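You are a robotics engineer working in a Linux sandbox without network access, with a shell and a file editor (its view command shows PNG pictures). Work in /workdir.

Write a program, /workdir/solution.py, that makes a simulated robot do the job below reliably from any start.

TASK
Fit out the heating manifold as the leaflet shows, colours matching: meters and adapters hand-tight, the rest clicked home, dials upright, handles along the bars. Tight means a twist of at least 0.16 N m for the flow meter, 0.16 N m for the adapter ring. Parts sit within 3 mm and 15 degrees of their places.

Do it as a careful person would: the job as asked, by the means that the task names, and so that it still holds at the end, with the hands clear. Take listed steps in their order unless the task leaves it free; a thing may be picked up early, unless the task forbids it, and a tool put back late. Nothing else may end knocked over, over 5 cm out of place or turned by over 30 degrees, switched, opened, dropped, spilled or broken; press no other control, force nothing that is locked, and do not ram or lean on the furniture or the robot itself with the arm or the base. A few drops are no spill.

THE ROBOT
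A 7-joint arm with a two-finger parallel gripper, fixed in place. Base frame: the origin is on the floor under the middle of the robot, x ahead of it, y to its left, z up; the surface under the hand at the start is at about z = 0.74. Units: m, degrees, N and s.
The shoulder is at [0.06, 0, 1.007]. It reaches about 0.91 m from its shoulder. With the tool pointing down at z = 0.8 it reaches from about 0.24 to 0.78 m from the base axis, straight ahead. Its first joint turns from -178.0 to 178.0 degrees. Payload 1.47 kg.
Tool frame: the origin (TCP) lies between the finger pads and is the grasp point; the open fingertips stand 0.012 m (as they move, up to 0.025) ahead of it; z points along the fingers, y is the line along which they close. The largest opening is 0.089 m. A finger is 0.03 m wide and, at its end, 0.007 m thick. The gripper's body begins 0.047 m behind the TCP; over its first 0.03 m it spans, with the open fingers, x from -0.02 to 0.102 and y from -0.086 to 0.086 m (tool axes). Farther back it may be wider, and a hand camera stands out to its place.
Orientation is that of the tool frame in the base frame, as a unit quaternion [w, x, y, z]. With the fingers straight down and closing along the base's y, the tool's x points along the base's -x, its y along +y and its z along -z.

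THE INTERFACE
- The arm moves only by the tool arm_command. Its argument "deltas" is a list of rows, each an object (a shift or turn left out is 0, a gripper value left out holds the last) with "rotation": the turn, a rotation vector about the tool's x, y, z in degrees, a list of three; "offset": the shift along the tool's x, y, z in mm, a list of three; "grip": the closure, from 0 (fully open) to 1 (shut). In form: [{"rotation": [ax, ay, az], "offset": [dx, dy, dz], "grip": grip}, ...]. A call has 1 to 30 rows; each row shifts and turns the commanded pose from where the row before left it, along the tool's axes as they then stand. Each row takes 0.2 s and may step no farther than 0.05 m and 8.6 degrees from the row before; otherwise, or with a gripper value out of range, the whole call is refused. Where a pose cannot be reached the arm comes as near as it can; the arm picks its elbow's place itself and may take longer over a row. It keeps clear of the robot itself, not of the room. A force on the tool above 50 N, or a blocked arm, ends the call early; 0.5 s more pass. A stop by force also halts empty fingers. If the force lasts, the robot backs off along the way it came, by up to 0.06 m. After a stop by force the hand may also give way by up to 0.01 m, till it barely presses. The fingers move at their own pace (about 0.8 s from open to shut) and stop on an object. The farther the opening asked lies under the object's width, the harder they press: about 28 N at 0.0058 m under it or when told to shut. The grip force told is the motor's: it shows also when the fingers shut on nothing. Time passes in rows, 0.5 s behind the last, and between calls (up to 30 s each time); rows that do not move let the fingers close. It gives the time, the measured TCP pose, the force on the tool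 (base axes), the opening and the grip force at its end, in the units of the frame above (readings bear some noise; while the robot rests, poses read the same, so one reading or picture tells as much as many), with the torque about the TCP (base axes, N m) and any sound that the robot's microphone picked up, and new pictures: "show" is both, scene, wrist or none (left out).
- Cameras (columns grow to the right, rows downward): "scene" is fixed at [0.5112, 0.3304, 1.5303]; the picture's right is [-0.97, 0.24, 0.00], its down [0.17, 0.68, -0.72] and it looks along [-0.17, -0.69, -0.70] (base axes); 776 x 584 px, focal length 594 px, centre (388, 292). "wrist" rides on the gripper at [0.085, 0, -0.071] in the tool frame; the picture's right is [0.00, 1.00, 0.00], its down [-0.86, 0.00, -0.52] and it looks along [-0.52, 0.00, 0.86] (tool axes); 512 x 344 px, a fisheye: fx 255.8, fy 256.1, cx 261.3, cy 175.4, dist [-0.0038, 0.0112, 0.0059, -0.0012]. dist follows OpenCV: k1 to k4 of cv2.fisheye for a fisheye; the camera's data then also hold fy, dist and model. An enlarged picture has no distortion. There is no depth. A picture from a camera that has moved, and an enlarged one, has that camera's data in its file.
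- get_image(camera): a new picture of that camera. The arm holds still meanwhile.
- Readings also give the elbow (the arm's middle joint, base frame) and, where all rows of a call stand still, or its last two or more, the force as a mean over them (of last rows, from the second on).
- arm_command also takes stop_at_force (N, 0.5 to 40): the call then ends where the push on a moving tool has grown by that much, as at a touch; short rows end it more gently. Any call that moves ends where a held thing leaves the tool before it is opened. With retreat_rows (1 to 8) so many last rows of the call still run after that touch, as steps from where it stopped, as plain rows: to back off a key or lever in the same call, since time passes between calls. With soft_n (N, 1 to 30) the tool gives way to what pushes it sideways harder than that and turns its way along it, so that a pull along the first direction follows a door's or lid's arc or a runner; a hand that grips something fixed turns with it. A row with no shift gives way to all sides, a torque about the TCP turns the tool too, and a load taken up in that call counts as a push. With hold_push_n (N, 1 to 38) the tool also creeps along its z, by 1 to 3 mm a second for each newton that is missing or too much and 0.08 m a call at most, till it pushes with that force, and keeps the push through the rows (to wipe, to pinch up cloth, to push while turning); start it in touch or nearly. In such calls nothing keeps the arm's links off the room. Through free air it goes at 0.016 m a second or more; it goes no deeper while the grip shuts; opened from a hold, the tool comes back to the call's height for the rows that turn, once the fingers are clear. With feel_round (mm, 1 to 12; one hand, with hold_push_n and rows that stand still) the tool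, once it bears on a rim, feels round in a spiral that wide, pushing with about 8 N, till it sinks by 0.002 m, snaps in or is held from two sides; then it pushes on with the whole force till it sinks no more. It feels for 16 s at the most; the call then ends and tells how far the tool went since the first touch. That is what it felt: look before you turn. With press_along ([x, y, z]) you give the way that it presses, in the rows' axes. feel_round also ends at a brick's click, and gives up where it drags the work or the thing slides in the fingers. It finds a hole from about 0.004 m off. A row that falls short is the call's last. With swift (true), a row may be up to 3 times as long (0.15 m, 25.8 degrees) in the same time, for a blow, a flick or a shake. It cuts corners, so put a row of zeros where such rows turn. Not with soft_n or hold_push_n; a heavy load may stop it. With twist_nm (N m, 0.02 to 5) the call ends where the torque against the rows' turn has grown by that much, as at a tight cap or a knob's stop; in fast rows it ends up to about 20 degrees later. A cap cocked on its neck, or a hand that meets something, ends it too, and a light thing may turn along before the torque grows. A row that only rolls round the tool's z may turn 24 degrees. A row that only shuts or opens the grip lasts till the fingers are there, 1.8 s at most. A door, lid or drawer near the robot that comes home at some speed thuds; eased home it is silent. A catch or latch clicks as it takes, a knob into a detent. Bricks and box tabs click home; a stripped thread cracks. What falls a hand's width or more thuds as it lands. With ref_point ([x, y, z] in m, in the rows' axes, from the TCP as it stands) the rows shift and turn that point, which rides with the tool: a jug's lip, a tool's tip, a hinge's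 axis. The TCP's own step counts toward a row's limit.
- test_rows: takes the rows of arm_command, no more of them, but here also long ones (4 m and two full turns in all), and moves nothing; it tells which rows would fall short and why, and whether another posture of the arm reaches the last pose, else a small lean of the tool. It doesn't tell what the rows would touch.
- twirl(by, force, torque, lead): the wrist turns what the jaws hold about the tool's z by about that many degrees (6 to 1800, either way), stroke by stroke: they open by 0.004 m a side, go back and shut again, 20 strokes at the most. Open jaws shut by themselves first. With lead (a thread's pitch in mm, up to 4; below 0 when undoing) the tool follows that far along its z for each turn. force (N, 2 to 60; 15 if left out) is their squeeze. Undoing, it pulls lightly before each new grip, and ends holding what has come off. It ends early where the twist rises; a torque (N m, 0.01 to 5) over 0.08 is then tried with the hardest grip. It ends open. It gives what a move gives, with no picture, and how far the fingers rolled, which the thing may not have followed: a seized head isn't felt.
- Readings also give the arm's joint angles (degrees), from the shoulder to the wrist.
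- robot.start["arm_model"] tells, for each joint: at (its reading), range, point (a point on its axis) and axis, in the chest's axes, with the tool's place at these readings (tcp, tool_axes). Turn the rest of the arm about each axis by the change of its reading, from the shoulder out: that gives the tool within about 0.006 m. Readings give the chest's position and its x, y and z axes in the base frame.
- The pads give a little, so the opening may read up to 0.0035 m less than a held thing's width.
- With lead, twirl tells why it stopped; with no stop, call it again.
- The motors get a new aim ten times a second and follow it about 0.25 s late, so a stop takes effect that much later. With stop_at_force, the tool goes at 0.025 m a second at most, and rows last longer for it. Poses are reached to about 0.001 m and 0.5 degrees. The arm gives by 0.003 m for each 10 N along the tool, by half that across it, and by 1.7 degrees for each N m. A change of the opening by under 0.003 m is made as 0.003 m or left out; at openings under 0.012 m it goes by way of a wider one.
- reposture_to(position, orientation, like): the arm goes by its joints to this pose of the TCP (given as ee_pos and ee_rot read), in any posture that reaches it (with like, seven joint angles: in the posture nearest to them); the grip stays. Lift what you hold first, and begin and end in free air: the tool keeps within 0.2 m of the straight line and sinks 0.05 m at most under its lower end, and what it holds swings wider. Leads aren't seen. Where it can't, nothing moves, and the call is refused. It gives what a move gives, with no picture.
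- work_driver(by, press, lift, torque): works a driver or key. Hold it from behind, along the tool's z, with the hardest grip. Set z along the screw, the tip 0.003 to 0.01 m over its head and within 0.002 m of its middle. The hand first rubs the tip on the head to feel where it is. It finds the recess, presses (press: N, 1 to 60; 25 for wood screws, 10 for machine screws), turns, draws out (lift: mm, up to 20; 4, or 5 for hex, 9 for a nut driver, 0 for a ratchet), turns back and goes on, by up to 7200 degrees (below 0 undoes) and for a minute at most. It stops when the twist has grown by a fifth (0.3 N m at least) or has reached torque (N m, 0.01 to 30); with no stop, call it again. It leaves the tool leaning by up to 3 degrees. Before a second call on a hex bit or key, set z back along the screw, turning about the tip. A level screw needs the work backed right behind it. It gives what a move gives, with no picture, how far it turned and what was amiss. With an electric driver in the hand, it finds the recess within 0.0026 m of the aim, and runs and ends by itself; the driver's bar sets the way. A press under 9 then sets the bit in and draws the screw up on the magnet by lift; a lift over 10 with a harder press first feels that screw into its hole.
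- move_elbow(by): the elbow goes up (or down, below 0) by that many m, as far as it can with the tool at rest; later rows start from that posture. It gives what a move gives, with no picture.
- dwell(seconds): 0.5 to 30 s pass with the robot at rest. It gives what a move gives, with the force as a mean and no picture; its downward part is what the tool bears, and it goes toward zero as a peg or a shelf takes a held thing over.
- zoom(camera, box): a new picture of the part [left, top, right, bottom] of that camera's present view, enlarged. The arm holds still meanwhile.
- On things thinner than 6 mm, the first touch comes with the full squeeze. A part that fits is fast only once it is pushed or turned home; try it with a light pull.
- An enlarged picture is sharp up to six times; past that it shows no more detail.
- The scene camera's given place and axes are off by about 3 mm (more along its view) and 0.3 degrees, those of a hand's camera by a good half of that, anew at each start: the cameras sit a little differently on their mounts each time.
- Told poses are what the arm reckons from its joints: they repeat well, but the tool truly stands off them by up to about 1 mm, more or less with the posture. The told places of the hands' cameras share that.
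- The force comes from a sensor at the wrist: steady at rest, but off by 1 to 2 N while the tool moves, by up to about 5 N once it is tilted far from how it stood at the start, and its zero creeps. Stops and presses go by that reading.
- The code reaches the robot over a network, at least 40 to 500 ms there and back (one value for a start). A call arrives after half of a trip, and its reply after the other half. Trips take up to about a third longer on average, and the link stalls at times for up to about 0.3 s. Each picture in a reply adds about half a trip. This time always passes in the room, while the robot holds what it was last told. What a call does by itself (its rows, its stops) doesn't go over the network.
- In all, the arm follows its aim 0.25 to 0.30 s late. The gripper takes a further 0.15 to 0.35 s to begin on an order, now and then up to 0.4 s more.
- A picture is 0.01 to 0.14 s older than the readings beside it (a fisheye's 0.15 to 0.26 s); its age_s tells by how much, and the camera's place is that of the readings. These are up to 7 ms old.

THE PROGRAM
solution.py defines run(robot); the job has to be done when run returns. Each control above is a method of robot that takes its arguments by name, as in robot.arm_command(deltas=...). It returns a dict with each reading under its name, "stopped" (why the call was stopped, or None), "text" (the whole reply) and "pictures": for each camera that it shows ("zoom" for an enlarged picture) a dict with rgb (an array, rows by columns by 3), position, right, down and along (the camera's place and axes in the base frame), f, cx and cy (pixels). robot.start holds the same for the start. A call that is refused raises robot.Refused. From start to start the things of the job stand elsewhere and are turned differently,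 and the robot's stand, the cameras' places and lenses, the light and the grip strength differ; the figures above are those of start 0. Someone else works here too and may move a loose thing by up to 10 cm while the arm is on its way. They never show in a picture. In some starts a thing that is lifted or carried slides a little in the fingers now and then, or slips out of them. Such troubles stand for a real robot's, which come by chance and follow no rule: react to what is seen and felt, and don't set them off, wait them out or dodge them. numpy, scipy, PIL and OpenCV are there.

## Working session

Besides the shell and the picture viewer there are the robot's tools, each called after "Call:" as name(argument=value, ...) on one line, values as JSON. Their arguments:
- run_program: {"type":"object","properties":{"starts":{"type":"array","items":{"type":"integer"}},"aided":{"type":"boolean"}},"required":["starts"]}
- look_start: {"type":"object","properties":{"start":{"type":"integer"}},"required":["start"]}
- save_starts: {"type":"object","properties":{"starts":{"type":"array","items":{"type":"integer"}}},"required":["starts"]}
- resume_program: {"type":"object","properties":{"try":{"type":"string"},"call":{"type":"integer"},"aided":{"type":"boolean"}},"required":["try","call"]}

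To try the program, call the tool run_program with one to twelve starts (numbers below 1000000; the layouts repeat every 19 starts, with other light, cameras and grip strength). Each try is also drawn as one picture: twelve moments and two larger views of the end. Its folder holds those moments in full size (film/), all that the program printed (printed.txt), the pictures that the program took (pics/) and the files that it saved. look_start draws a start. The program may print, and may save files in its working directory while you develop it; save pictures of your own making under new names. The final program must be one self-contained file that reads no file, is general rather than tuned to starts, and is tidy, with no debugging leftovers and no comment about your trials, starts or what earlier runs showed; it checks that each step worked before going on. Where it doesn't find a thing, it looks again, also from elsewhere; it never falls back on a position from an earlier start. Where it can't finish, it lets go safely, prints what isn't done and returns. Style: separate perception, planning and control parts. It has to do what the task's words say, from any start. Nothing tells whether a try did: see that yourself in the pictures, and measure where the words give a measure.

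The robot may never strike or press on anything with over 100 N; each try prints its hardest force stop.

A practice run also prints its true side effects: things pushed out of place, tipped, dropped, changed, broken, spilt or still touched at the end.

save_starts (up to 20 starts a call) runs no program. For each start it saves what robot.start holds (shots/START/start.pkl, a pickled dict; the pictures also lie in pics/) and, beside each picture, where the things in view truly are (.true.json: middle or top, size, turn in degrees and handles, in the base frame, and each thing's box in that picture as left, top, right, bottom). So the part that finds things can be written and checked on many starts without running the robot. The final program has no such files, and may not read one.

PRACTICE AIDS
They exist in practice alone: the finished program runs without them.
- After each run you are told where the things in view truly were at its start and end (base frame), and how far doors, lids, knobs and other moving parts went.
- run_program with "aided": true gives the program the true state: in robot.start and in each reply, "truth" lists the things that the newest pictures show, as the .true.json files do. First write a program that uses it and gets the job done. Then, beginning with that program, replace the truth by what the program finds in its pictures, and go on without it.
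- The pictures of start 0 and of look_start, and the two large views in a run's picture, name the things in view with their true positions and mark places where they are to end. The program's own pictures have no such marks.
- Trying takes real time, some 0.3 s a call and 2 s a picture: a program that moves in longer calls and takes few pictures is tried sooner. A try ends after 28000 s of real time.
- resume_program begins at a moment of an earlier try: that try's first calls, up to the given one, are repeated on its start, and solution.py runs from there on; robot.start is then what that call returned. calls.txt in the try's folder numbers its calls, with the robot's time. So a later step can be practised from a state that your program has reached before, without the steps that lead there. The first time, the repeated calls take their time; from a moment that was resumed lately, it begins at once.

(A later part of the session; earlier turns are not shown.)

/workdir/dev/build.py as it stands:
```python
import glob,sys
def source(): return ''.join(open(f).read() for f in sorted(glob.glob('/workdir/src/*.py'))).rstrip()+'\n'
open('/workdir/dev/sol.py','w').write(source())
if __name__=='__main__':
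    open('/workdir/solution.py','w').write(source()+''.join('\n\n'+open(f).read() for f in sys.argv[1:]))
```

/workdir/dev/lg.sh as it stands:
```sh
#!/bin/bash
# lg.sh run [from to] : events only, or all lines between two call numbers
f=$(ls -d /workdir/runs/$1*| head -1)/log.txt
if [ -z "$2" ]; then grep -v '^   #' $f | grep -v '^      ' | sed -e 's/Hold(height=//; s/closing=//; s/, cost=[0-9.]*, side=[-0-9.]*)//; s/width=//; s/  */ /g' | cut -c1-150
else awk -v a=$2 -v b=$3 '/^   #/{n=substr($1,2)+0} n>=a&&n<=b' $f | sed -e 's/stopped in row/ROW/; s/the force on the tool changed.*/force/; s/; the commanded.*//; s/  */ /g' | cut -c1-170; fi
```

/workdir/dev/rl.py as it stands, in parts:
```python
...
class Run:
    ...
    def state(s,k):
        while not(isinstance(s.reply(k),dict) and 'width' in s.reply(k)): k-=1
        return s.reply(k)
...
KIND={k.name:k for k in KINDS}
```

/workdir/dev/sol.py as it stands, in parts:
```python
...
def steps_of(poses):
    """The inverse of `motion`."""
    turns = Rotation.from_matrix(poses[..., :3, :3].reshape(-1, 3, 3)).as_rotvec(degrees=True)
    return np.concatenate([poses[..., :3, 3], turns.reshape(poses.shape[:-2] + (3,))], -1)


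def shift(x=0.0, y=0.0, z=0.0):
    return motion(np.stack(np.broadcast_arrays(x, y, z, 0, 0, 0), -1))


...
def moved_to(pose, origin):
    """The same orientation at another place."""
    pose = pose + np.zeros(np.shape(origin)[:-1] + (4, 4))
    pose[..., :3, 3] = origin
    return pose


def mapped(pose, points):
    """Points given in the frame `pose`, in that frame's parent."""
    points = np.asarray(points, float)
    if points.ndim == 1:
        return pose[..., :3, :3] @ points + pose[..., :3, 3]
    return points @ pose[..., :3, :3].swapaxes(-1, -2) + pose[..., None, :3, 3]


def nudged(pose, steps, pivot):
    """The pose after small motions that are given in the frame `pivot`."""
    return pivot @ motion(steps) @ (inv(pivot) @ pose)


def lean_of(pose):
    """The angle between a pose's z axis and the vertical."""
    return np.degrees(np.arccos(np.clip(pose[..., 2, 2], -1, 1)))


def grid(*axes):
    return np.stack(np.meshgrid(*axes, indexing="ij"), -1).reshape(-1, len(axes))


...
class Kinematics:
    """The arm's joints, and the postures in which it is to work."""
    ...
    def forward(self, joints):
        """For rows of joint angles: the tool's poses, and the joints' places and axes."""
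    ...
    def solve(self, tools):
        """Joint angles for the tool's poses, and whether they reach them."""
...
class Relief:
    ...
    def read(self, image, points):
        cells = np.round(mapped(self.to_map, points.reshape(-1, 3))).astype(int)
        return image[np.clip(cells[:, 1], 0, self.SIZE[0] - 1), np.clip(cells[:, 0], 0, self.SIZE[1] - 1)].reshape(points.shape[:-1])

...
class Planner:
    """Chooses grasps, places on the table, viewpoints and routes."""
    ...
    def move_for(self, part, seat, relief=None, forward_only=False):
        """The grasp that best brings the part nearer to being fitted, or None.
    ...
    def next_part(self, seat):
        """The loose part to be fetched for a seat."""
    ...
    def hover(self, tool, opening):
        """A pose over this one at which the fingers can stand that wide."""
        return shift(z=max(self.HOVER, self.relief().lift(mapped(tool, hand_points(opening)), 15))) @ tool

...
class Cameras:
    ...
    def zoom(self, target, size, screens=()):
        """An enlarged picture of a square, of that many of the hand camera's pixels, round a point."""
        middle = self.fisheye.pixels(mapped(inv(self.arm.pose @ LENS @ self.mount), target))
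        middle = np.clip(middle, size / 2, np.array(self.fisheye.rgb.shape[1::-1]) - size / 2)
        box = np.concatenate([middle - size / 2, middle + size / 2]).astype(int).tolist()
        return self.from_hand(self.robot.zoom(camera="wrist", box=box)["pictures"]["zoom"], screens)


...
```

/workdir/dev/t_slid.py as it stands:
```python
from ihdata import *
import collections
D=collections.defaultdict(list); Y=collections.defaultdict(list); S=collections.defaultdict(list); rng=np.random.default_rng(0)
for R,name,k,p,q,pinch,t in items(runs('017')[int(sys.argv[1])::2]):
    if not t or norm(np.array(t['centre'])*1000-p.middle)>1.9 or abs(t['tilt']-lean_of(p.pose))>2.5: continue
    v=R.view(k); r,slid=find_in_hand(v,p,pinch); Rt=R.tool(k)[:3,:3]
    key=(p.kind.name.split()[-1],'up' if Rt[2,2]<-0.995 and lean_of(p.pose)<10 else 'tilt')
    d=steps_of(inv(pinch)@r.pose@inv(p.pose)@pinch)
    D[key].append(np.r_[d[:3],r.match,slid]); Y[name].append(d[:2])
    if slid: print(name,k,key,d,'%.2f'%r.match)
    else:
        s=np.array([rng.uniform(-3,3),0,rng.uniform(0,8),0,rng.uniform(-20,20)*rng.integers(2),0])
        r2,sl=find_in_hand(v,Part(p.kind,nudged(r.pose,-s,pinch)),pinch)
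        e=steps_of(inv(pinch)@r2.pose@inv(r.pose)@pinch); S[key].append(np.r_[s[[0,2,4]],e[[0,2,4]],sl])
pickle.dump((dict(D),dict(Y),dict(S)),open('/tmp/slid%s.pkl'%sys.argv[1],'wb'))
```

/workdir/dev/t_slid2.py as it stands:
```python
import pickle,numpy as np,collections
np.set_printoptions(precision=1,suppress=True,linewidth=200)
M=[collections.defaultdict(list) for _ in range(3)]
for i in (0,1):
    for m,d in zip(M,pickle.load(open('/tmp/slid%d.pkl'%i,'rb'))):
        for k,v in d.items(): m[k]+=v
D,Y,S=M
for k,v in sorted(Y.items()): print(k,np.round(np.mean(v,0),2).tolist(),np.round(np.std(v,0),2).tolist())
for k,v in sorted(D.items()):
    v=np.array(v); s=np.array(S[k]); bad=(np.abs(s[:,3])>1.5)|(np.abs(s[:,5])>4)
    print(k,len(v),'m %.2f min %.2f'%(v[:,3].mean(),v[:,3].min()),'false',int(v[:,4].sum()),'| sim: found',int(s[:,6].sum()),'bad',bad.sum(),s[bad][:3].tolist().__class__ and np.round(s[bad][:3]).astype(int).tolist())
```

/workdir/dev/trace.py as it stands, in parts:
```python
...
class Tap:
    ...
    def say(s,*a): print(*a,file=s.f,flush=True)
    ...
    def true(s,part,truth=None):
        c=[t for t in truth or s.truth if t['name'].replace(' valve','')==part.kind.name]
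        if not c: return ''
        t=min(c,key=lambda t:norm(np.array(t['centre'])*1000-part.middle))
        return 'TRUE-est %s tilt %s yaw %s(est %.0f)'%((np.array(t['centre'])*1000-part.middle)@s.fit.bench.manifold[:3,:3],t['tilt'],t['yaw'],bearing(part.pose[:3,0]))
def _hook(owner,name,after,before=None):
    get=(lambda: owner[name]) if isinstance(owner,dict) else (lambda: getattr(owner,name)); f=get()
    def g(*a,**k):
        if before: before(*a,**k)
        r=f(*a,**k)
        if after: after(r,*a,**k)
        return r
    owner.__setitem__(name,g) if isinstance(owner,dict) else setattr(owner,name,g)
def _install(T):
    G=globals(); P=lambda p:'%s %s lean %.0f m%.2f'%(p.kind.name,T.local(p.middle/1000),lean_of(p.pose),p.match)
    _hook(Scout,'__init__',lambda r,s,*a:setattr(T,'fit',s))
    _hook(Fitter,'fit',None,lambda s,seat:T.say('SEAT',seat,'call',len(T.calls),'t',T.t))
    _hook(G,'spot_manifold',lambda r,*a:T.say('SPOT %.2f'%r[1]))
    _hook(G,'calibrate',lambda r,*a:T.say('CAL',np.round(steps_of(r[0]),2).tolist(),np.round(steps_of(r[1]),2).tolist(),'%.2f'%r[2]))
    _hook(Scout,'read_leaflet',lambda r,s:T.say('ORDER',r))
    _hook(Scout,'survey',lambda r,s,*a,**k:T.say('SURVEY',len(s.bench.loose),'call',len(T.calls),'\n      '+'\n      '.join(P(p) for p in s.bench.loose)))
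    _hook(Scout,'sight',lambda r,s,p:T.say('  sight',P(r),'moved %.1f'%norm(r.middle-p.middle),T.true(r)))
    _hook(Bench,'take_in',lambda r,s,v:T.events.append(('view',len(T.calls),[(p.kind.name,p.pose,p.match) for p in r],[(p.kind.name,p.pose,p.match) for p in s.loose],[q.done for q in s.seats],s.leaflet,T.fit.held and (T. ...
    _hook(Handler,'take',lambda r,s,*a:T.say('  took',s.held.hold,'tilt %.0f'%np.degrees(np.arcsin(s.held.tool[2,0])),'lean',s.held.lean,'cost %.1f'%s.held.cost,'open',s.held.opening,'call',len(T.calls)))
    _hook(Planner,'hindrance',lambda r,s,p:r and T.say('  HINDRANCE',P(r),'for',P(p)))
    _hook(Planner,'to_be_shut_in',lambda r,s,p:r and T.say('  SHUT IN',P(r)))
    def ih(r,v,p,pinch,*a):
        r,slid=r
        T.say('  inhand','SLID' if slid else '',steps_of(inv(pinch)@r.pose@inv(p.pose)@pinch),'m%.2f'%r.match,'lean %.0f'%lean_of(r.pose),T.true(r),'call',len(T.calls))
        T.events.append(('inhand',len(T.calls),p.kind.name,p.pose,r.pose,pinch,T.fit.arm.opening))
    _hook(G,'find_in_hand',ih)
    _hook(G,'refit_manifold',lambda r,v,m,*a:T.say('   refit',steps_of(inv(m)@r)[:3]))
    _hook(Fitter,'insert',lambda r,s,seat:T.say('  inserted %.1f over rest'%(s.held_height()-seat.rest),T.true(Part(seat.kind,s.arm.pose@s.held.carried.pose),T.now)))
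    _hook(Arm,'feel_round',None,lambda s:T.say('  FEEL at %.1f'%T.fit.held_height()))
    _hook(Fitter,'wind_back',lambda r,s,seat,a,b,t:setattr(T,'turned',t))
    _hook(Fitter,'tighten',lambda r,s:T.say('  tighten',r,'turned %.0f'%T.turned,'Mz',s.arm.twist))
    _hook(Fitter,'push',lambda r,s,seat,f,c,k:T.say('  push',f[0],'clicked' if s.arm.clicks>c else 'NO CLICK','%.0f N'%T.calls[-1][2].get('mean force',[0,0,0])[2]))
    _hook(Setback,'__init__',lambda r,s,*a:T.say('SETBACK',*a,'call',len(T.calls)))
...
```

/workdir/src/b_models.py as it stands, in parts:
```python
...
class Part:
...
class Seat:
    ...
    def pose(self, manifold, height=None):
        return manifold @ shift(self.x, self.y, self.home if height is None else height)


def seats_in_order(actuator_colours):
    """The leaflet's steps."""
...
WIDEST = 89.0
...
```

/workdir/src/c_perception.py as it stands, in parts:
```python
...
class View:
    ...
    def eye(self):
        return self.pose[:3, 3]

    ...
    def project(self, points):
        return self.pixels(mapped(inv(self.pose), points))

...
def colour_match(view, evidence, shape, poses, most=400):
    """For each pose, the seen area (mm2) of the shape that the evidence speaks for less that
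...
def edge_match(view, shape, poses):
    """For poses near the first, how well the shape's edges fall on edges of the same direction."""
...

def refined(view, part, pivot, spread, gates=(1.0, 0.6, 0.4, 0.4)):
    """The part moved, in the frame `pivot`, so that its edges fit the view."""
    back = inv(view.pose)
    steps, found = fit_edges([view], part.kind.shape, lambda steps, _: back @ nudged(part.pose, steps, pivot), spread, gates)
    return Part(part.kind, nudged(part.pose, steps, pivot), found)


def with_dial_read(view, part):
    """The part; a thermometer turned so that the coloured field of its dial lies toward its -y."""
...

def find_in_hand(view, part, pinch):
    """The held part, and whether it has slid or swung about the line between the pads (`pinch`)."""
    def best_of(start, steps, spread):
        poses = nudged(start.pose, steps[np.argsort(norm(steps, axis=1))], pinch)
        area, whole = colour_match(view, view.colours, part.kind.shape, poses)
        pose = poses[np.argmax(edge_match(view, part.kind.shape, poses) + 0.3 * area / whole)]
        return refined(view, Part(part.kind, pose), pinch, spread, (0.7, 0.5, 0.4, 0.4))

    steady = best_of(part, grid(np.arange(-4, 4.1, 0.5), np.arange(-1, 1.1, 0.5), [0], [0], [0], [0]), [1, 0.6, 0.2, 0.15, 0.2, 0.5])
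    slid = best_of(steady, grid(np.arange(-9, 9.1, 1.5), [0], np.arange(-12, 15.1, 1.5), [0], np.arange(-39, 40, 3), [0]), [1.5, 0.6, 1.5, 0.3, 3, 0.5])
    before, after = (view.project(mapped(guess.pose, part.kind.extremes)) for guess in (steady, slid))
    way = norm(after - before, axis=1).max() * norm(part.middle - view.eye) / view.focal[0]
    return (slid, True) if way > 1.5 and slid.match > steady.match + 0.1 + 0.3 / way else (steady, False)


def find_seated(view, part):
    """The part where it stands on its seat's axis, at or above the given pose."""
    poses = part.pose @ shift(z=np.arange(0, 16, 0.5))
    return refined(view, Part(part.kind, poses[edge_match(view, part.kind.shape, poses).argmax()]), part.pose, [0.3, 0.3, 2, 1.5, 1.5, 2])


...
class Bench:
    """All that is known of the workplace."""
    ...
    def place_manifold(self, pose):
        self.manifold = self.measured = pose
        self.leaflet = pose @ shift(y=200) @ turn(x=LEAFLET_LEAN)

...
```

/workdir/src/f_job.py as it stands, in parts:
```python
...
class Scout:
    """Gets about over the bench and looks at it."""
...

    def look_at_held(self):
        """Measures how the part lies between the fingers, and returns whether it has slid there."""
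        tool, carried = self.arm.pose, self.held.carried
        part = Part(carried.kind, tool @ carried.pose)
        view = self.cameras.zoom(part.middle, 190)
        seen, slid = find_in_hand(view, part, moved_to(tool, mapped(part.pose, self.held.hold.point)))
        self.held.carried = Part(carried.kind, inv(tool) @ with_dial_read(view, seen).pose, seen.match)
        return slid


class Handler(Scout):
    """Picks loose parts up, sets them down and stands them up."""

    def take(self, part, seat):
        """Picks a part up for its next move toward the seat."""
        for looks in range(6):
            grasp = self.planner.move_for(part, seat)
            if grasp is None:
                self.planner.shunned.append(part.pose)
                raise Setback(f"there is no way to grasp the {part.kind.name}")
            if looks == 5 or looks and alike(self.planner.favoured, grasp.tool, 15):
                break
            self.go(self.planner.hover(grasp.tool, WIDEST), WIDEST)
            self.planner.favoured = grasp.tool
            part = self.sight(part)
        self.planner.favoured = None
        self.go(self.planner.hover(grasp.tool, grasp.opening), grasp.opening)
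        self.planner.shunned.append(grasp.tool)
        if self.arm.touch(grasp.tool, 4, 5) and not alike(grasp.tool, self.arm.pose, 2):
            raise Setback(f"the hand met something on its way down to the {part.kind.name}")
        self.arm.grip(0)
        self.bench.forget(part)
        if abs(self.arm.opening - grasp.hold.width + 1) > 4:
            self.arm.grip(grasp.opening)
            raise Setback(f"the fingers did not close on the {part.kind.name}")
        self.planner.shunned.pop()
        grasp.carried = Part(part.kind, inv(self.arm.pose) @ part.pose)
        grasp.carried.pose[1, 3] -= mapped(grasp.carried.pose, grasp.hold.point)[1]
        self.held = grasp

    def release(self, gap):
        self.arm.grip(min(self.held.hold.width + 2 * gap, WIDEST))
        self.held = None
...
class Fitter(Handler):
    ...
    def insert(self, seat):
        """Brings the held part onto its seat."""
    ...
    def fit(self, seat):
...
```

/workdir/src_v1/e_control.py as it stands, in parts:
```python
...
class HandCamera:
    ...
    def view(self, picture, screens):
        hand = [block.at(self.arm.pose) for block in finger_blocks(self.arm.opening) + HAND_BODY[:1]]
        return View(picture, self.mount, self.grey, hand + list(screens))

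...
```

```bash
cd /workdir && for s in 3 4 6 8 9 2; do dev/lg.sh 017_start$s | sed -n '/SEAT red handle/,$p' | grep -E 'took|inhand|SETB' | sed -e 's/TRUE-est//' | cut -c1-130 | head -9; echo; done 2>&1 | head -70
```

```text
 took 21, 52, 'x', dip=7 tilt 0 lean 108 cost 13.0 open 68 call 834
 inhand SLID [ 0.4 -0.1 1.2 0. -22.2 -0. ] m0.49 lean 130  [ 1.1 0.8 -1.5] tilt 108 yaw -150.0(est -150) call 838
 inhand [ 0.1 -0. 0. 0. -0. -0. ] m0.56 lean 119  [ 1.1 0.8 -1.9] tilt 97 yaw -150.0(est -150) call 841
 took 21, 52, 'x', dip=7 tilt 60 lean 0 cost 7.4 open 68 call 854
 inhand SLID [-4.9 0.3 7.8 -0. -1. -0.1] m0.83 lean 4  [5.1 6. 2.2] tilt 5 yaw -135.0(est -135) call 858
 inhand [ 0.3 0.2 0. 0. 0. -0.1] m0.69 lean 3  [3. 7.9 2.3] tilt 4 yaw -120.0(est -119) call 861
 took 22, 10, 'y', dip=6 tilt 0 lean None cost 0.1 open 26 call 874
 inhand SLID [-3.3 0.2 3.5 -0. 4. 0. ] m0.83 lean 4  [-1.5 0.5 4.2] tilt 1 yaw -90.0(est -90) call 878
SETBACK the red handle has slid in the fingers call 878

SETBACK the fingers did not close on the red handle call 804
 took 14, 28, 'z', dip=9.0 tilt -8 lean 108 cost 16.2 open 38 call 816
 inhand [-0. 0.4 0. 0. -0. -0.2] m0.46 lean 107  [-0.4 -1.2 0.5] tilt 100 yaw -165.0(est -165) call 820
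 took 21, 52, 'x', dip=7 tilt 64 lean 0 cost 7.4 open 68 call 833
 inhand [ 0.8 0.3 -0. -0. 0. 0.1] m0.60 lean 2  [-1.1 -1.6 1.6] tilt 2 yaw -104.0(est -105) call 837
 took 22, 10, 'y', dip=6 tilt 0 lean None cost -1.4 open 26 call 850
 inhand SLID [-3.4 0.3 5.4 0. 4.8 -0.1] m0.84 lean 5  [-2.2 -0.9 4.8] tilt 0 yaw -90.0(est -90) call 854
SETBACK the red handle has slid in the fingers call 854
 inhand [ 0.2 0.1 0. 0. -0. -0. ] m0.76 lean 0  [-1.5 -0.5 4.8] tilt 5 yaw -105.0(est -105) call 858

 took 21, 52, 'x', dip=7 tilt 0 lean 108 cost 11.5 open 68 call 708
 inhand SLID [ 0.6 -0. 0.5 0. -21.1 -0. ] m0.58 lean 129  [-0.1 -1. -1.9] tilt 108 yaw 60.0(est 60) call 712
 inhand [ 0.4 0.1 -0. -0. -0. 0. ] m0.53 lean 119  [ 2.1 1. -2.1] tilt 99 yaw -180.0(est -180) call 715
 took 21, 52, 'x', dip=7 tilt 64 lean 0 cost 7.4 open 68 call 728
 inhand [ 2.4 -0.2 -0. -0. 0. 0.2] m0.55 lean 4  [-1.2 -2.2 1. ] tilt 4 yaw -135.0(est -135) call 732
 took 22, 10, 'y', dip=6 tilt 0 lean None cost -1.3 open 26 call 745
 inhand [ 0.1 0.1 -0. -0. 0. 0.1] m0.72 lean 0  [ 1.6 -0.4 -0.1] tilt 0 yaw -90.0(est -90) call 749
 took 21, 52, 'x', dip=7 tilt -16 lean 108 cost 13.9 open 68 call 765
 inhand SLID [ -4.6 0. 6.1 -0. -14.9 0.1] m0.54 lean 118 call 769

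 took 21, 52, 'x', dip=7 tilt 0 lean 108 cost 12.2 open 68 call 822
 inhand SLID [-1.6 -0. 2.2 0. 4.6 -0.2] m0.50 lean 113  [ 0.5 -0.6 1.7] tilt 108 yaw 60.0(est 60) call 826
 inhand [-0.4 0.2 0. -0. -0. -0.1] m0.49 lean 108  [ 0.4 -0.8 1.4] tilt 104 yaw 76.0(est 75) call 829
 took 21, 52, 'x', dip=7 tilt 60 lean 0 cost 7.4 open 68 call 842
 inhand [ 0.6 -0.3 -0. 0. 0. -0.2] m0.51 lean 8  [-0.1 0.2 0.6] tilt 7 yaw 61.0(est 60) call 846
 took 22, 10, 'y', dip=6 tilt 0 lean None cost -1.4 open 26 call 859
 inhand SLID [-3. -0.1 4.9 -0. 4.2 0. ] m0.74 lean 4  [-2.5 0.1 5.2] tilt 1 yaw 90.0(est 90) call 863
SETBACK the red handle has slid in the fingers call 863
 inhand [ 0.4 0.1 0. 0. 0. -0. ] m0.77 lean 1  [-2.6 -0.2 5.3] tilt 4 yaw 90.0(est 90) call 867

SETBACK the fingers did not close on the red handle call 781
 took 20.5, 15, 'z', dip=9.0 tilt 0 lean 108 cost 16.2 open 31 call 794
 inhand SLID [-2.9 -0. 3.6 0. 2. -0.3] m0.49 lean 108  [0. 4.7 2.8] tilt 96 yaw -180.0(est -179) call 798
 inhand [-0.6 0. 0. 0. -0. -0.2] m0.57 lean 108  [-0.3 4.9 2.3] tilt 97 yaw 180.0(est -180) call 801
 took 21, 52, 'x', dip=7 tilt 64 lean 0 cost 7.6 open 68 call 814
 inhand [ 0.3 -0.4 0. -0. -0. -0. ] m0.49 lean 4  [ 0.5 -0. 0.8] tilt 4 yaw -90.0(est -90) call 818
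 took 22, 10, 'y', dip=6 tilt 0 lean None cost -1.5 open 26 call 831
 inhand [ 0.4 -0. 0. -0. 0. -0.2] m0.67 lean 0  [1.1 0.4 0.5] tilt 1 yaw -90.0(est -90) call 835
 took 21, 52, 'x', dip=7 tilt 0 lean 108 cost 13.6 open 68 call 851

 took 21, 52, 'x', dip=7 tilt 0 lean 108 cost 11.5 open 68 call 847
 inhand [ 0.2 0.2 0. -0. -0. 0. ] m0.52 lean 108  [-1. -0.9 -0.4] tilt 108 yaw -165.0(est -165) call 851
 took 21, 52, 'x', dip=7 tilt 64 lean 0 cost 7.5 open 68 call 864
 inhand [ 0.5 -0.4 0. 0. 0. -0. ] m0.50 lean 4  [-0.2 -0.2 0.3] tilt 3 yaw -90.0(est -90) call 868
 took 22, 10, 'y', dip=6 tilt 0 lean None cost -1.5 open 26 call 881
 inhand SLID [-9.4 0.1 15.1 -0. 5. 0. ] m0.62 lean 5  [ 7.6 0.5 15. ] tilt 1 yaw -90.0(est -90) call 885
SETBACK the red handle has slid in the fingers call 885
 inhand [-0.4 -0.2 -0. -0. -0. 0.2] m0.56 lean 1  [ 8.5 4.5 14.2] tilt 4 yaw -60.0(est -60) call 889
 took 22, 10, 'y', dip=6 tilt 0 lean None cost -1.4 open 26 call 905
```

```bash
cd /workdir && python3 - <<'EOF'
f='src/c_perception.py'; s=open(f).read()
a=s.index('def find_in_hand'); b=s.index('def find_seated')
s=s[:a]+'''def agreement(view, kind, poses):
    """For poses near the first, how well a part's edges and colours agree with the view."""
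    area, whole = colour_match(view, view.colours, kind.shape, poses)
    return edge_match(view, kind.shape, poses) + 0.3 * area / whole


def as_pinched(view, part, pinch):
    """The part as the fingers have shut on it; `pinch` is the tool's frame at the line between the pads."""
    steps = grid(np.arange(-4, 4.1, 0.5), np.arange(-1, 1.1, 0.5), [0], [0], [0], [0])
    poses = nudged(part.pose, steps[np.argsort(norm(steps, axis=1))], pinch)
    return refined(view, Part(part.kind, poses[agreement(view, part.kind, poses).argmax()]), pinch, [1, 0.6, 0.2, 0.15, 0.2, 0.5])


def as_slid(view, part, pinch):
    """The held part if it has slid, or swung about the line between the pads, and else None."""
    def rating(guess):
        return agreement(view, part.kind, guess.pose[None])[0] + 0.5 * guess.match

    slides = grid(np.arange(-9, 9.1, 1.5), [0], np.arange(-9, 15.1, 1.5), [0], [0], [0])
    slides = slides[np.argsort(norm(slides, axis=1))]
    guesses = []
    for swing in np.arange(-48, 49, 4):
        poses = nudged(part.pose, slides + swing * np.eye(6)[4], pinch)
        scores = agreement(view, part.kind, poses) - 0.002 * norm(slides, axis=1) - 0.0005 * abs(swing)
        guesses.append((scores.max(), Part(part.kind, poses[scores.argmax()])))
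    guesses = [guess for _, guess in sorted(guesses, key=lambda guess: -guess[0])[:4]]
    slid = max((refined(view, guess, pinch, [1.5, 0.3, 1.5, 0.3, 3, 0.5]) for guess in guesses), key=rating)
    steady = refined(view, part, pinch, [0.2, 0.2, 0.2, 0.15, 0.2, 0.3])
    before, after = (view.project(mapped(guess.pose, part.kind.extremes)) for guess in (part, slid))
    way = norm(after - before, axis=1).max() * norm(part.middle - view.eye) / view.focal[0]
    return slid if way > 1.2 and rating(slid) > rating(steady) + 0.08 + 0.1 / way else None


'''+s[b:]
s=s.replace('def refined(view, part, pivot, spread, gates=(1.0, 0.6, 0.4, 0.4)):','def refined(view, part, pivot, spread, gates=(0.7, 0.5, 0.4, 0.4)):')
open(f,'w').write(s)
EOF
python3 dev/build.py; cd dev; python3 - <<'EOF'
s=open('t_slid.py').read()
s=s.replace("r,slid=find_in_hand(v,p,pinch)","r=as_pinched(v,p,pinch); t0=time.time(); q=as_slid(v,Part(p.kind,nudged(r.pose,rng.normal(size=6)*[.2,.1,.1,0,.2,0],pinch)),pinch); dt=time.time()-t0; slid=q is not None")
s=s.replace("print(name,k,key,d,","print(name,k,key,steps_of(inv(pinch)@q.pose@inv(p.pose)@pinch),")
s=s.replace("r2,sl=find_in_hand(v,Part(p.kind,nudged(r.pose,-s,pinch)),pinch)","p2=Part(p.kind,nudged(r.pose,-s,pinch)); r2=as_slid(v,p2,pinch); sl=r2 is not None; r2=r2 or p2")
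s=s.replace("import collections","import collections,time")+"print(dt)\n"
open('t_slid.py','w').write(s)
EOF
export OMP_NUM_THREADS=1 OPENBLAS_NUM_THREADS=1; time (python3 t_slid.py 0 & python3 t_slid.py 1; wait); python3 t_slid2.py | tail -14
```

```text
017_start6 712 ('handle', 'tilt') [ -0.4  -0.1   1.3  -0.  -12.4   0. ] 0.52
0.32027745246887207
0.2918815612792969
('actuator', 'tilt') 6 m 0.88 min 0.78 false 0 | sim: found 6 bad 0 []
('actuator', 'up') 18 m 0.84 min 0.76 false 0 | sim: found 18 bad 0 []
('collar', 'tilt') 5 m 0.93 min 0.88 false 0 | sim: found 5 bad 0 []
('collar', 'up') 20 m 0.91 min 0.82 false 0 | sim: found 20 bad 0 []
('handle', 'tilt') 10 m 0.57 min 0.52 false 1 | sim: found 8 bad 6 [[0, 2, 12, 0, 1, -12, 1], [1, 5, 0, 0, 0, -14, 1], [-1, 3, 0, -1, 2, -8, 1]]
('handle', 'up') 15 m 0.71 min 0.61 false 0 | sim: found 15 bad 11 [[0, 4, 0, -4, 5, -4, 1], [-2, 2, 9, -3, 3, -2, 1], [2, 5, 0, -2, 3, -1, 1]]
('meter', 'tilt') 27 m 0.81 min 0.55 false 0 | sim: found 26 bad 5 [[1, 6, 2, 0, 0, -9, 1], [-1, 4, 16, 0, 0, -13, 1], [-3, 6, 3, -2, 1, -2, 1]]
('meter', 'up') 18 m 0.90 min 0.83 false 0 | sim: found 18 bad 0 []
('ring', 'tilt') 4 m 0.76 min 0.73 false 0 | sim: found 3 bad 1 [[-3, 3, 0, 3, -3, 0, 0]]
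('ring', 'up') 20 m 0.79 min 0.74 false 0 | sim: found 16 bad 2 [[-3, 3, 0, 3, -3, 0, 0], [-2, 2, 0, 2, -2, 0, 0]]
('thermometer', 'tilt') 4 m 0.91 min 0.82 false 0 | sim: found 4 bad 0 []
('thermometer', 'up') 14 m 0.91 min 0.81 false 0 | sim: found 14 bad 0 []
('vent', 'tilt') 7 m 0.94 min 0.83 false 0 | sim: found 7 bad 0 []
('vent', 'up') 4 m 0.88 min 0.81 false 0 | sim: found 4 bad 0 []
real	1m3.589s
user	1m59.313s
sys	0m0.906s
```

```bash
cd /workdir && python3 - <<'EOF'
f='src/f_job.py'; s=open(f).read()
a=s.index('    def look_at_held'); b=s.index('class Handler')
s=s[:a]+'''    def look_at_held(self, locate=as_slid):
        """Measures how the part lies between the fingers, and returns whether that is news."""
        tool, carried = self.arm.pose, self.held.carried
        part = Part(carried.kind, tool @ carried.pose)
        view = self.cameras.zoom(part.middle, 190)
        seen = locate(view, part, moved_to(tool, mapped(part.pose, self.held.hold.point)))
        self.held.carried = Part(carried.kind, inv(tool) @ with_dial_read(view, seen or part).pose)
        return seen is not None


'''+s[b:]
s=s.replace('''        self.held = grasp

''','''        self.held = grasp
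        self.look_at_held(as_pinched)

''')
open(f,'w').write(s)
f='dev/trace.py'; s=open(f).read()
a=s.index('    def ih('); b=s.index("    _hook(G,'refit_manifold'")
s=s[:a]+'''    def ih(r,v,p,pinch,tag):
        q=r or p
        T.say('  inhand',tag if r else '',steps_of(inv(pinch)@q.pose@inv(p.pose)@pinch) if r else '','m%.2f'%q.match,'lean %.0f'%lean_of(q.pose),T.true(q),'call',len(T.calls))
        T.events.append(('inhand',len(T.calls),p.kind.name,p.pose,q.pose,pinch,T.fit.arm.opening,tag))
    _hook(G,'as_pinched',lambda r,*a:ih(r,*a,'first'))
    _hook(G,'as_slid',lambda r,*a:ih(r,*a,'SLID'))
    Scout.look_at_held.__defaults__=(G['as_slid'],)
'''+s[b:]
open(f,'w').write(s)
EOF
python3 dev/build.py dev/trace.py; dev/lg.sh 017_start2 196 206; cd dev; cat >> rl.py <<'EOF'
def bench_at(R,k,order=('green','orange','purple')):
    """Bench and planner as they were at the last view before call k"""
    e=[e for e in R.L['events'] if e[0]=='view' and e[1]<=k][-1]
    b=Bench(); b.place_manifold(R.M); b.leaflet=e[5]; b.seats=seats_in_order(order)
    for s,d in zip(b.seats,e[4]): s.done=d
    b.loose=[Part(KIND[n],p,m) for n,p,m in e[3]]
    P=Planner(Kinematics(R.L['start']),b); P.joints=np.array(R.state(k)['joint angles'])
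    return b,P
EOF
cat > /tmp/t.py <<'EOF'
import sys; sys.path.insert(0,'/workdir/dev')
from rl import *
R=Run('017_start2')
for k,i in ((205,2),(762,12)):
    b,P=bench_at(R,k); seat=b.seats[i]; part=P.next_part(seat); g=P.move_for(part,seat)
    print(part.kind.name,part.middle,lean_of(part.pose),g.tool[:3,3],g.hold,g.cost,np.degrees(np.arcsin(g.tool[2,0])),P.hover(g.tool,WIDEST)[:3,3])
    for z in (0,40,80,110,130):
        j,r=P.kinematics.solve((shift(z=z)@g.tool)[None]); print(z,j[0],r, steps_of(inv(shift(z=z)@g.tool)@P.kinematics.forward(j)[0][0]))
EOF
python3 /tmp/t.py
```

```text
 #196 t410 n=2 [ -0.7 45.1 122.3] F [0.4 2.8 0.2] Mz 0.22 w26.0 j7 -136 
 #197 t411 n=2 [ -0.8 45.1 122.2] F [0.1 3.1 0.3] Mz 0.26 w26.0 j7 -133 
 #198 t412 n=2 [ -0.8 45. 122.2] F [0. 3.2 0.5] Mz 0.26 w26.0 j7 -130 
 #199 t413 n=2 [ -0.8 45.1 122.2] F [-0.1 2.8 0.5] Mz 0.3 w26.0 j7 -128 
 tighten True turned 1065 Mz 0.3
 #200 t414 n=1 g=33 [ 0.3 45.2 122.4] F [0.1 1.1 0.3] Mz 0.02 w33.5 j7 -128 
 #201 t416 n=3 [ 0.3 44.8 172.9] F [0.1 0.2 0.3] Mz 0.01 w33.5 j7 -129 
SEAT flow meter on the flow bar at 62 mm call 201 t 415.6
SETBACK the place is out of reach call 201
 #202 t418 stop_=12 n=10 [ -0.1 44.3 212.8] F [0.1 0.4 0.4] Mz 0.01 w33.5 j7 -129 
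 #203 t423 n=20 g=89 [ 2.4 -8.6 233.4] F [0. 0.1 0.3] Mz 0.02 w88.7 j7 -1 
 #204 t424 n=2 [ 2.2 -8.5 233.4] F [0. 0.1 0.2] Mz 0.03 w88.7 j7 -1 
 #205 zoom
SEAT flow meter on the flow bar at 62 mm call 205 t 424.4
SETBACK the place is out of reach call 205
 #206 t433 stop_=12 n=10 [ 1.6 -9.1 272.8] F [0. 0. 0.1] Mz 0.04 w88.7 j7 -1 
flow meter [ 386.8 -275.5  752. ] 95.99999999340254 [ 386.8 -279.6  771.7] Hold(height=17, width=26, closing='across', dip=5, cost=0.0, side=0.0) 9.1193803636636 -32.0 [ 386.8 -279.6  851.7]
0 [-35.8  11.8   0.7 143.  -78.9  26.4 -51.8] [ True] [-0. -0. -0.  0.  0. -0.]
40 [-35.5   4.3   1.2 145.3 -68.5  28.2 -62.8] [ True] [ 0. -0.  0. -0. -0.  0.]
80 [-34.7  -2.7   1.4 146.  -58.5  31.3 -73.2] [False] [-1.8  1.6 -0.9 -0.2 -0.1  0.1]
110 [-33.7  -7.4   1.4 146.  -52.   34.5 -79.9] [ True] [-0.6  0.5 -0.3 -0.1 -0.   0. ]
130 [-33.1 -10.2   1.4 145.5 -48.2  36.9 -83.9] [ True] [ 0. -0.  0. -0. -0.  0.]
air vent [ 488.8 -309.8  756. ] 90.00000000352792 [ 479.3 -304.4  771.6] Hold(height=32, width=32, closing='across', dip=12, cost=0.0, side=0.0) 7.276678618103247 40.00000000000001 [ 479.3 -304.4  851.6]
0 [-47.4  27.9   8.1 145.1  -6.8 -32.3  -4.5] [ True] [-0.  0. -0.  0. -0.  0.]
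40 [-50.   19.5  10.3 146.   -9.1 -25.9  -1.9] [False] [10.4  1.9 -0.1 -0.2  1.  -0.1]
80 [-53.1  11.6  11.4 146.  -18.3 -19.    6.8] [False] [15.   2.7 -1.4 -0.3  1.4 -0.2]
110 [ -29.6    7.1    2.9  132.3  104.8   -2.4 -102.6] [ True] [ 0. -0. -0.  0. -0.  0.]
130 [-24.    3.2  -2.6 137.1  82.7  -2.1 -80. ] [ True] [ 0. -0. -0. -0. -0.  0.]
```

```bash
cd /workdir && dev/lg.sh 017_start9 692 706 | cut -c1-140; echo; dev/lg.sh 017_start9 722 738 | cut -c1-140;  echo; dev/lg.sh 017_start4 854 854 | head -0; for s in 2 3 4 6 8 9; do dev/lg.sh 017_start$s | awk '/^SEAT/{n=$2 $3} /FEEL/{printf "%s FEEL%s ", substr(n,1,8),$3} /inserted/{printf "%s:%s ",substr(n,1,3),$2} /push/{printf "[%s %s%s] ",$2,$3=="NO"?"NO":"",$(NF-1)}END{print ""}'; done
```

```text
 #692 t1493 n=8 [124.9 45.2 176.3] F [-0.7 0.1 -1.1] Mz -0.01 w31.9 j7 56 
 #693 t1494 n=2 [124.8 45.1 175.6] F [-0.9 0.1 -1. ] Mz -0.01 w31.9 j7 56 
 #694 zoom
 inhand SLID [-1.7 0.3 1.8 0. -0.6 -0. ] m0.84 lean 1 TRUE-est [1.2 0.1 1.7] tilt 0 yaw 49.0(est -40) call 694
 #695 zoom
 refit [ 0.1 0.1 -0. ]
 #696 t1497 n=2 [125.3 45.5 171.2] F [-0.5 -0.2 -0.5] Mz 0.01 w31.9 j7 56 
 #697 t1499 stop_=5 n=7 [125.1 45.6 145.1] F [-0.5 0.2 -0.8] Mz 0.0 w31.9 j7 55 
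 #698 t1502 stop_=3 n=10 [125.8 46. 138.2] F [-1.4 0.7 -0.2] Mz 0.0 w31.9 j7 55 ROW 8: force
 FEEL at 91.9
 #699 t1505 hold_=8 feel_=3 n=5 [125.5 45.5 130.8] F [-2.1 1.8 4.7] Mz 0.0 w31.9 j7 55 ROW 5: it sank and bears again, or is held from two s
 #700 t1507 hold_=1 soft_=3 n=5 [125.4 45.4 131.3] F [-0.3 0.6 -0. ] Mz 0.0 w31.9 j7 55 
 inserted -2.0 over rest TRUE-est [1.5 0.6 2. ] tilt 0 yaw 49.0(est -40)
 #701 t1508 hold_=10 soft_=3 n=5 [125.3 45.8 130.6] F [-3.2 1.8 7.7] Mz 0.0 w31.9 j7 55 
 #702 t1510 hold_=16 soft_=3 n=5 [125.2 45.7 130.5] F [-4.4 2. 13.5] Mz 0.01 w31.9 j7 55 
 #703 t1512 hold_=22 soft_=3 n=5 [125. 45.4 129.3] F [-4.2 2.1 18.7] Mz 0.02 w31.9 j7 55 snap 
 push 10 clicked 19 N
 #704 t1514 hold_=1 soft_=3 n=5 [125. 45.4 129.3] F [ 3.5 -1.3 3.5] Mz 0.0 w31.9 j7 55 
 #705 t1516 n=1 g=40 [124.6 44.3 127.4] F [ 0.2 -0.2 0.6] Mz 0.0 w39.9 j7 55 
 #706 t1517 n=3 [124.5 44.6 177.8] F [-0.3 0.2 0.6] Mz -0.01 w39.9 j7 57 
SEAT red thermometer on the flow bar at -112 mm call 706 t 1517.1

 #722 t1549 stop_=3 n=11 [-112.9 45.5 144.9] F [-0.7 0.4 0. ] Mz -0.01 w37.6 j7 58 ROW 5: force
 FEEL at 100.9
 #723 t1552 hold_=8 feel_=3 n=5 [-112.4 44.9 135.4] F [-2.4 0.1 4.9] Mz -0.01 w37.6 j7 58 ROW 5: it sank and bears again, or is held from tw
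 #724 t1554 hold_=1 soft_=3 n=5 [-112.4 44.9 135.4] F [-0.8 0.1 1.1] Mz 0.0 w37.6 j7 58 
 inserted -0.6 over rest TRUE-est [-0.6 0.4 0.6] tilt 1 yaw -90.0(est -90)
 #725 t1556 hold_=10 soft_=3 n=5 [-112.3 44.9 135.2] F [-4. 0. 8.4] Mz -0.01 w37.6 j7 58 
 #726 t1558 hold_=16 soft_=3 n=5 [-112.5 44.7 134.2] F [-4.6 -0. 13.8] Mz -0.01 w37.6 j7 58 
 #727 t1560 hold_=22 soft_=3 n=5 [-112.4 44.6 130. ] F [-3.6 -0.2 17.3] Mz 0.01 w37.6 j7 58 snap 
 push 10 clicked 17 N
 #728 t1562 hold_=1 soft_=3 n=5 [-112.5 44.4 130. ] F [3.4 0.1 4.4] Mz 0.01 w37.6 j7 58 
 #729 t1563 n=1 g=46 [-112.5 44.3 130. ] F [-0.5 0. 0.5] Mz 0.0 w46.4 j7 58 
 #730 t1565 n=3 [-112.4 43.2 178.8] F [-0.7 0.4 0.4] Mz -0.01 w46.4 j7 60 
SEAT blue thermometer on the return bar at -112 mm call 730 t 1564.8
 #731 t1569 n=11 g=89 [-266.8 193.2 122.1] F [-1. 0.2 0.4] Mz -0.03 w88.8 j7 5 
 #732 t1570 n=2 [-267. 194. 122.3] F [-1.3 0.8 0.5] Mz -0.05 w88.8 j7 5 
 #733 zoom
 sight blue thermometer [-267.4 197.3 16. ] lean 0 m0.67 moved 0.1 TRUE-est [0.5 0.3 0. ] tilt 0 yaw -166.0(est -166)
 #734 t1577 n=2 g=54 [-266.3 194.2 122.4] F [-0.9 0.4 0.4] Mz -0.02 w53.6 j7 6 
 #735 t1578 n=2 [-267. 193.4 123.7] F [-0.8 0.2 0.3] Mz -0.02 w53.6 j7 6 
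 #736 t1583 stop_=5 n=21 [-267.1 193.7 41.4] F [-0.1 0.1 0.5] Mz -0.01 w53.6 j7 5 
 #737 t1586 n=1 g=0 [-267. 193.8 41.8] F [-0.3 0. 0.5] Mz -0.01 w37.6 j7 5 
 took Hold(height=26, width=38, closing='across', dip=7, cost=0.0, side=0.0) tilt 12 lean 0 cost 2.6 open 54 call 737
 #738 t1588 n=5 [-267.1 193.9 115.8] F [-1. 0.3 0. ] Mz -0.02 w37.6 j7 5 

flo:-0.9 flo:-0.5 flo:-0.6 loc:0.3 [10 19] loc:0.5 [10 NO22] [20 26] loc:-0.3 [10 14] ada:-0.5 ada:-0.1 adapterr FEEL60.6 ada:-1.2 gre:-0.3 [10 19] orangeac FEEL68.8 ora:0.5 [10 24] pur:-0.1 [10 24] redtherm FEEL99.2 red:0.2 [10 27] bluether FEEL69.0 blu:-0.5 [10 23] red:-0.1 [10 25] blu:0.0 [10 20] 
flo:1.4 flo:-0.3 flo:1.6 loc:0.6 [10 24] loc:0.6 [10 NO22] [20 15] loc:0.3 [10 19] ada:-0.3 ada:-0.1 ada:0.0 gre:0.1 [10 24] ora:0.1 [10 19] purpleac FEEL65.2 pur:0.5 [10 19] airvent FEEL91.3 air:-2.8 [10 23] redtherm FEEL98.9 red:-1.8 [10 18] bluether FEEL67.0 blu:0.6 [10 28] redhandl FEEL96.3 red:0.6 [10 24] blu:-0.2 [10 14] 
flo:-0.5 flo:-0.4 flo:-0.9 lockingc FEEL135.7 loc:0.7 [10 14] lockingc FEEL102.2 loc:0.4 [10 NO22] [20 26] loc:0.4 [10 19] adapterr FEEL60.9 ada:-0.7 ada:0.2 ada:0.2 gre:0.1 [10 24] ora:0.1 [10 24] pur:-0.1 [10 24] airvent FEEL90.2 air:-0.9 [10 24] redtherm FEEL98.9 red:0.5 [10 27] bluether FEEL69.0 blu:-0.4 [10 17] redhandl FEEL98.5 red:0.2 [10 20] bluehand FEEL68.5 blu:0.3 [10 20] 
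flo:-0.5 flowmete FEEL93.5 flo:-0.7 flo:-0.4 lockingc FEEL134.3 loc:0.4 [10 25] lockingc FEEL134.2 loc:0.5 [10 25] loc:0.2 [10 22] ada:0.4 ada:-0.1 ada:0.2 gre:0.1 [10 29] orangeac FEEL68.4 ora:0.3 [10 19] pur:0.6 [10 24] airvent FEEL93.0 air:-0.8 [10 18] redtherm FEEL99.3 red:-2.4 [10 22] bluether FEEL67.0 blu:-0.5 [10 24] red:0.3 [10 14] bluehand FEEL67.3 blu:-0.1 [10 25] 
flo:-0.6 flo:-0.4 flo:-0.4 loc:0.4 [10 14] loc:0.5 [10 NO22] [20 15] loc:0.7 [10 24] ada:0.2 ada:-0.2 ada:-0.1 gre:0.1 [10 24] ora:-0.0 [10 30] pur:-0.1 [10 19] airvent FEEL92.1 air:-2.1 [10 24] redtherm FEEL98.4 red:-0.5 [10 17] bluether FEEL66.5 blu:-0.0 [10 28] redhandl FEEL100.0 red:0.3 [10 19] blu:0.2 [10 20] 
flo:-0.4 flo:-0.4 flo:-1.8 loc:0.2 [10 NO22] [20 27] loc:0.3 [10 14] loc:0.6 [10 20] ada:0.3 ada:0.1 ada:0.2 gre:-0.2 [10 25] ora:0.1 [10 30] pur:0.1 [10 19] airvent FEEL91.9 air:-2.0 [10 19] redtherm FEEL100.9 red:-0.6 [10 17] bluether FEEL66.8 blu:-0.2 [10 28] red:0.3 [10 14] blu:0.0 [10 25] 
```

```bash
cd /workdir && dev/lg.sh 017_start9 592 606 | cut -c1-150; echo;  dev/lg.sh 017_start9 770 794 | cut -c1-150; echo; dev/lg.sh 017_start4 796 812 | cut -c1-150; for s in 2 3 4 6 8 9; do grep tighten runs/017_start$s/log.txt | awk '{printf "%s/%s/%s ",substr($2,1,1),$4,$6}'; grep -o 'Mz [-0-9.]*' runs/017_start$s/log.txt | sort -k2 -g | tail -1; done
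```

```text
 #592 t1263 n=13 g=89 [-355.5 212.7 118.4] F [-0.4 -0.3 -0.3] Mz -0.02 w88.8 j7 10 
 #593 t1264 n=2 [-356.2 214. 118.9] F [-0.5 -0.3 -0.1] Mz -0.01 w88.8 j7 10 
 #594 zoom
 sight orange actuator [-357.8 217.5 25. ] lean 0 m0.68 moved 0.6 TRUE-est [ 1. 0.2 -0. ] tilt 0 yaw -92.0(est 90)
 #595 t1268 n=2 g=58 [-356.4 213.8 119.5] F [-0.7 0. 0.2] Mz -0.03 w58.0 j7 10 
 #596 t1269 n=2 [-356.5 213.6 118.6] F [-0.6 -0.2 0.1] Mz -0.01 w58.0 j7 9 
 #597 t1274 stop_=5 n=20 [-356.6 213.4 40.1] F [-0.5 -0.4 0.3] Mz 0.01 w58.0 j7 11 
 #598 t1276 n=1 g=0 [-356.5 213.4 40. ] F [-0.5 -0.3 0.3] Mz 0.01 w0.0 j7 11 
 #599 t1278 n=1 g=58 [-356.5 213.4 40. ] F [-0.5 -0.3 0.3] Mz 0.0 w58.0 j7 11 
SETBACK the fingers did not close on the orange actuator call 599
 #600 t1281 stop_=12 n=10 [-356.9 213.2 80.6] F [-0.4 -0.2 0.1] Mz -0.02 w58.0 j7 11 
 #601 t1282 n=2 [-356.4 213.2 100.1] F [-0.3 -0.1 0. ] Mz -0.01 w58.0 j7 10 
 #602 t1284 n=5 g=89 [-335.3 164.6 234. ] F [-0.3 0. -0.3] Mz -0.01 w88.8 j7 8 
 #603 t1285 n=2 [-335.4 164.7 233.8] F [-0.3 0.2 0.4] Mz -0.02 w88.8 j7 8 
 #604 zoom
SEAT orange actuator on the return bar at 0 mm call 604 t 1285.2
 #605 t1304 n=6 g=89 [-307. 280.9 113.8] F [-0.6 -0.2 0.2] Mz 0.0 w88.8 j7 42 
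 #606 t1305 n=2 [-307.2 281.8 114.9] F [-0.4 0.1 -0.1] Mz -0.02 w88.8 j7 42 

 #770 t1653 hold_=1 soft_=3 n=5 [-112. -44.8 96.6] F [5.1 0.5 6.3] Mz -0.01 w37.6 j7 -72 
 #771 t1655 n=1 g=46 [-112. -44.9 96.6] F [-0.4 -0.2 0.6] Mz -0.01 w46.4 j7 -71 
 #772 t1657 n=4 [-111.9 -46.6 143.4] F [-0.4 0.1 0.2] Mz -0.01 w46.4 j7 -69 
SEAT red handle on the flow bar at -165 mm call 772 t 1656.7
 #773 t1660 n=2 [-111.5 -46.5 148. ] F [-0.8 0.1 0.5] Mz -0.01 w46.4 j7 -69 
 #774 t1663 n=9 g=89 [-149.1 126.6 146. ] F [-0.6 -0.2 0.3] Mz -0.01 w88.8 j7 -123 
 #775 t1664 n=2 [-149.4 126.7 132.7] F [-0.6 0.5 0.5] Mz 0.0 w88.8 j7 -123 
 #776 zoom
 sight red handle [-166.8 102.7 9.3] lean 108 m0.66 moved 0.6 TRUE-est [-0.1 0.8 -0.4] tilt 108 yaw 130.0(est 131)
 #777 t1670 n=2 g=31 [-148.1 126.6 140.1] F [-0.5 0.1 0.1] Mz -0.01 w31.3 j7 -123 
 #778 t1672 n=3 [-149.6 126.4 106.8] F [-0.9 0.2 0.1] Mz -0.01 w31.3 j7 -124 
 #779 t1677 stop_=5 n=21 [-149. 126.7 26.9] F [-0.4 0. 0.3] Mz -0.01 w31.3 j7 -124 
 #780 t1678 n=1 g=0 [-149. 126.7 27.1] F [-0.6 0.4 0.7] Mz -0.02 w18.5 j7 -124 
 #781 t1680 n=1 g=31 [-148.9 126.7 27.2] F [-0.5 0.3 0.6] Mz -0.01 w30.9 j7 -124 
SETBACK the fingers did not close on the red handle call 781
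 #782 t1683 stop_=12 n=10 [-149.3 126.2 67.3] F [-0.6 0.4 0.4] Mz -0.01 w30.9 j7 -124 
 #783 t1685 n=4 [-149.1 126.7 140.3] F [-0.5 0. 0.3] Mz -0.01 w30.9 j7 -124 
 #784 t1689 n=18 g=89 [-139.9 73.1 233. ] F [-0.8 0.3 0.3] Mz -0.04 w88.8 j7 -9 
 #785 t1690 n=2 [-139.4 74.6 233.8] F [-0.6 0.5 0.2] Mz -0.04 w88.8 j7 -9 
 #786 zoom
SEAT red handle on the flow bar at -165 mm call 786 t 1690.4
 #787 t1699 n=10 g=89 [-145.7 127.2 133.4] F [-0.3 0.2 0.1] Mz 0.0 w88.8 j7 48 
 #788 t1700 n=2 [-145.9 127.1 132.1] F [-0.6 -0.2 0.5] Mz -0.02 w88.8 j7 47 
 #789 zoom
 sight red handle [-166.8 101.6 9.3] lean 108 m0.66 moved 0.5 TRUE-est [ 1. 1.9 -0.4] tilt 108 yaw 130.0(est 130)
 #790 t1705 n=2 [-145.7 126.7 140. ] F [-0.7 -0.1 0.2] Mz 0.0 w88.8 j7 48 
 #791 t1707 n=2 g=31 [-149. 125.7 146.3] F [-0.4 0.3 0.3] Mz -0.01 w31.3 j7 48 
 #792 t1709 n=3 [-148.3 125. 105.6] F [-0.1 0.1 0.2] Mz -0.01 w31.3 j7 46 
 #793 t1714 stop_=5 n=20 [-148.3 124.7 28.1] F [-0.4 0.2 0.4] Mz -0.01 w31.3 j7 45 
 #794 t1715 n=1 g=0 [-148.7 124.3 29.9] F [-0.6 -0.1 1.3] Mz 0.0 w17.2 j7 45 
 took Hold(height=20.5, width=15, closing='z', dip=9.0, cost=3, side=-21) tilt 0 lean 108 cost 16.2 open 31 call 794

 #796 t1561 n=2 [-110.1 -47.3 147.6] F [ 0.3 -0.1 -0.8] Mz 0.0 w46.4 j7 116 
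 #797 t1565 n=19 g=89 [-145.3 137.1 107.7] F [-0.1 0.4 -0.6] Mz 0.01 w88.9 j7 -14 
 #798 t1566 n=2 [-145.4 137.4 107. ] F [ 0.3 0. -0.8] Mz 0.01 w88.9 j7 -14 
 #799 zoom
 sight red handle [-125.8 113.9 9.3] lean 108 m0.65 moved 1.1 TRUE-est [-0.2 0.3 -0.4] tilt 108 yaw -150.0(est -151)
 #800 t1570 n=2 g=31 [-146.1 135.9 106.7] F [ 0.3 0.1 -0.8] Mz 0.01 w31.2 j7 -15 
 #801 t1571 n=2 [-145.3 136.3 106.6] F [ 0. 0. -0.6] Mz 0.0 w31.2 j7 -14 
 #802 t1576 stop_=5 n=20 [-145.1 136. 26.9] F [ 0.2 0. -0.5] Mz 0.0 w31.2 j7 -14 
 #803 t1578 n=1 g=0 [-145.4 135.9 26.9] F [ 0.1 -0.1 -0.7] Mz 0.0 w18.3 j7 -15 
 #804 t1579 n=1 g=31 [-145.3 135.9 26.9] F [ 0.1 -0.1 -1. ] Mz 0.01 w30.8 j7 -15 
SETBACK the fingers did not close on the red handle call 804
 #805 t1582 stop_=12 n=10 [-145.4 135.6 66.7] F [ 0.3 -0.4 -0.9] Mz 0.0 w30.8 j7 -15 
 #806 t1583 n=3 [-145.4 135.9 100.3] F [ 0.1 -0.2 -0.7] Mz 0.0 w30.8 j7 -15 
 #807 t1585 n=5 g=89 [-135.6 82.9 233.8] F [ 0. -0.1 -0.7] Mz 0.02 w88.5 j7 3 
 #808 t1586 n=2 [-136.7 82.5 233.6] F [ 0.2 -0.1 -0.7] Mz 0.02 w88.5 j7 3 
 #809 zoom
SEAT red handle on the flow bar at -165 mm call 809 t 1585.8
 #810 t1591 n=6 g=89 [-128. 116.7 107.7] F [-0.1 0. -0.7] Mz 0.0 w88.5 j7 -18 
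 #811 t1592 n=2 [-127.2 117.9 109.1] F [ 0.1 0. -0.7] Mz 0.0 w88.5 j7 -17 
 #812 zoom
 sight red handle [-126.8 115.1 9.3] lean 108 m0.65 moved 0.7 TRUE-est [ 0.8 -1.9 -0.4] tilt 108 yaw -149.0(est -150)
T/1066/0.27 T/1065/0.3 T/1065/0.28 T/1063/0.27 T/1064/0.3 T/1068/0.26 Mz 0.3
T/1074/0.27 T/1064/0.24 T/1076/0.27 T/1062/0.3 T/1064/0.21 T/1067/0.3 Mz 0.3
T/1067/0.3 T/1066/0.28 T/1067/0.28 T/1061/0.28 T/1064/0.3 T/1065/0.3 Mz 0.3
T/1066/0.27 T/1071/0.28 T/1064/0.29 T/1063/0.29 T/1064/0.27 T/1065/0.3 Mz 0.3
T/1064/0.25 T/1066/0.29 T/1065/0.38 T/1064/0.26 T/1065/0.3 T/1065/0.29 Mz 0.38
T/1067/0.29 T/1066/0.26 T/1067/0.23 T/1064/0.49 T/1066/0.29 T/1065/0.28 Mz 0.49
```

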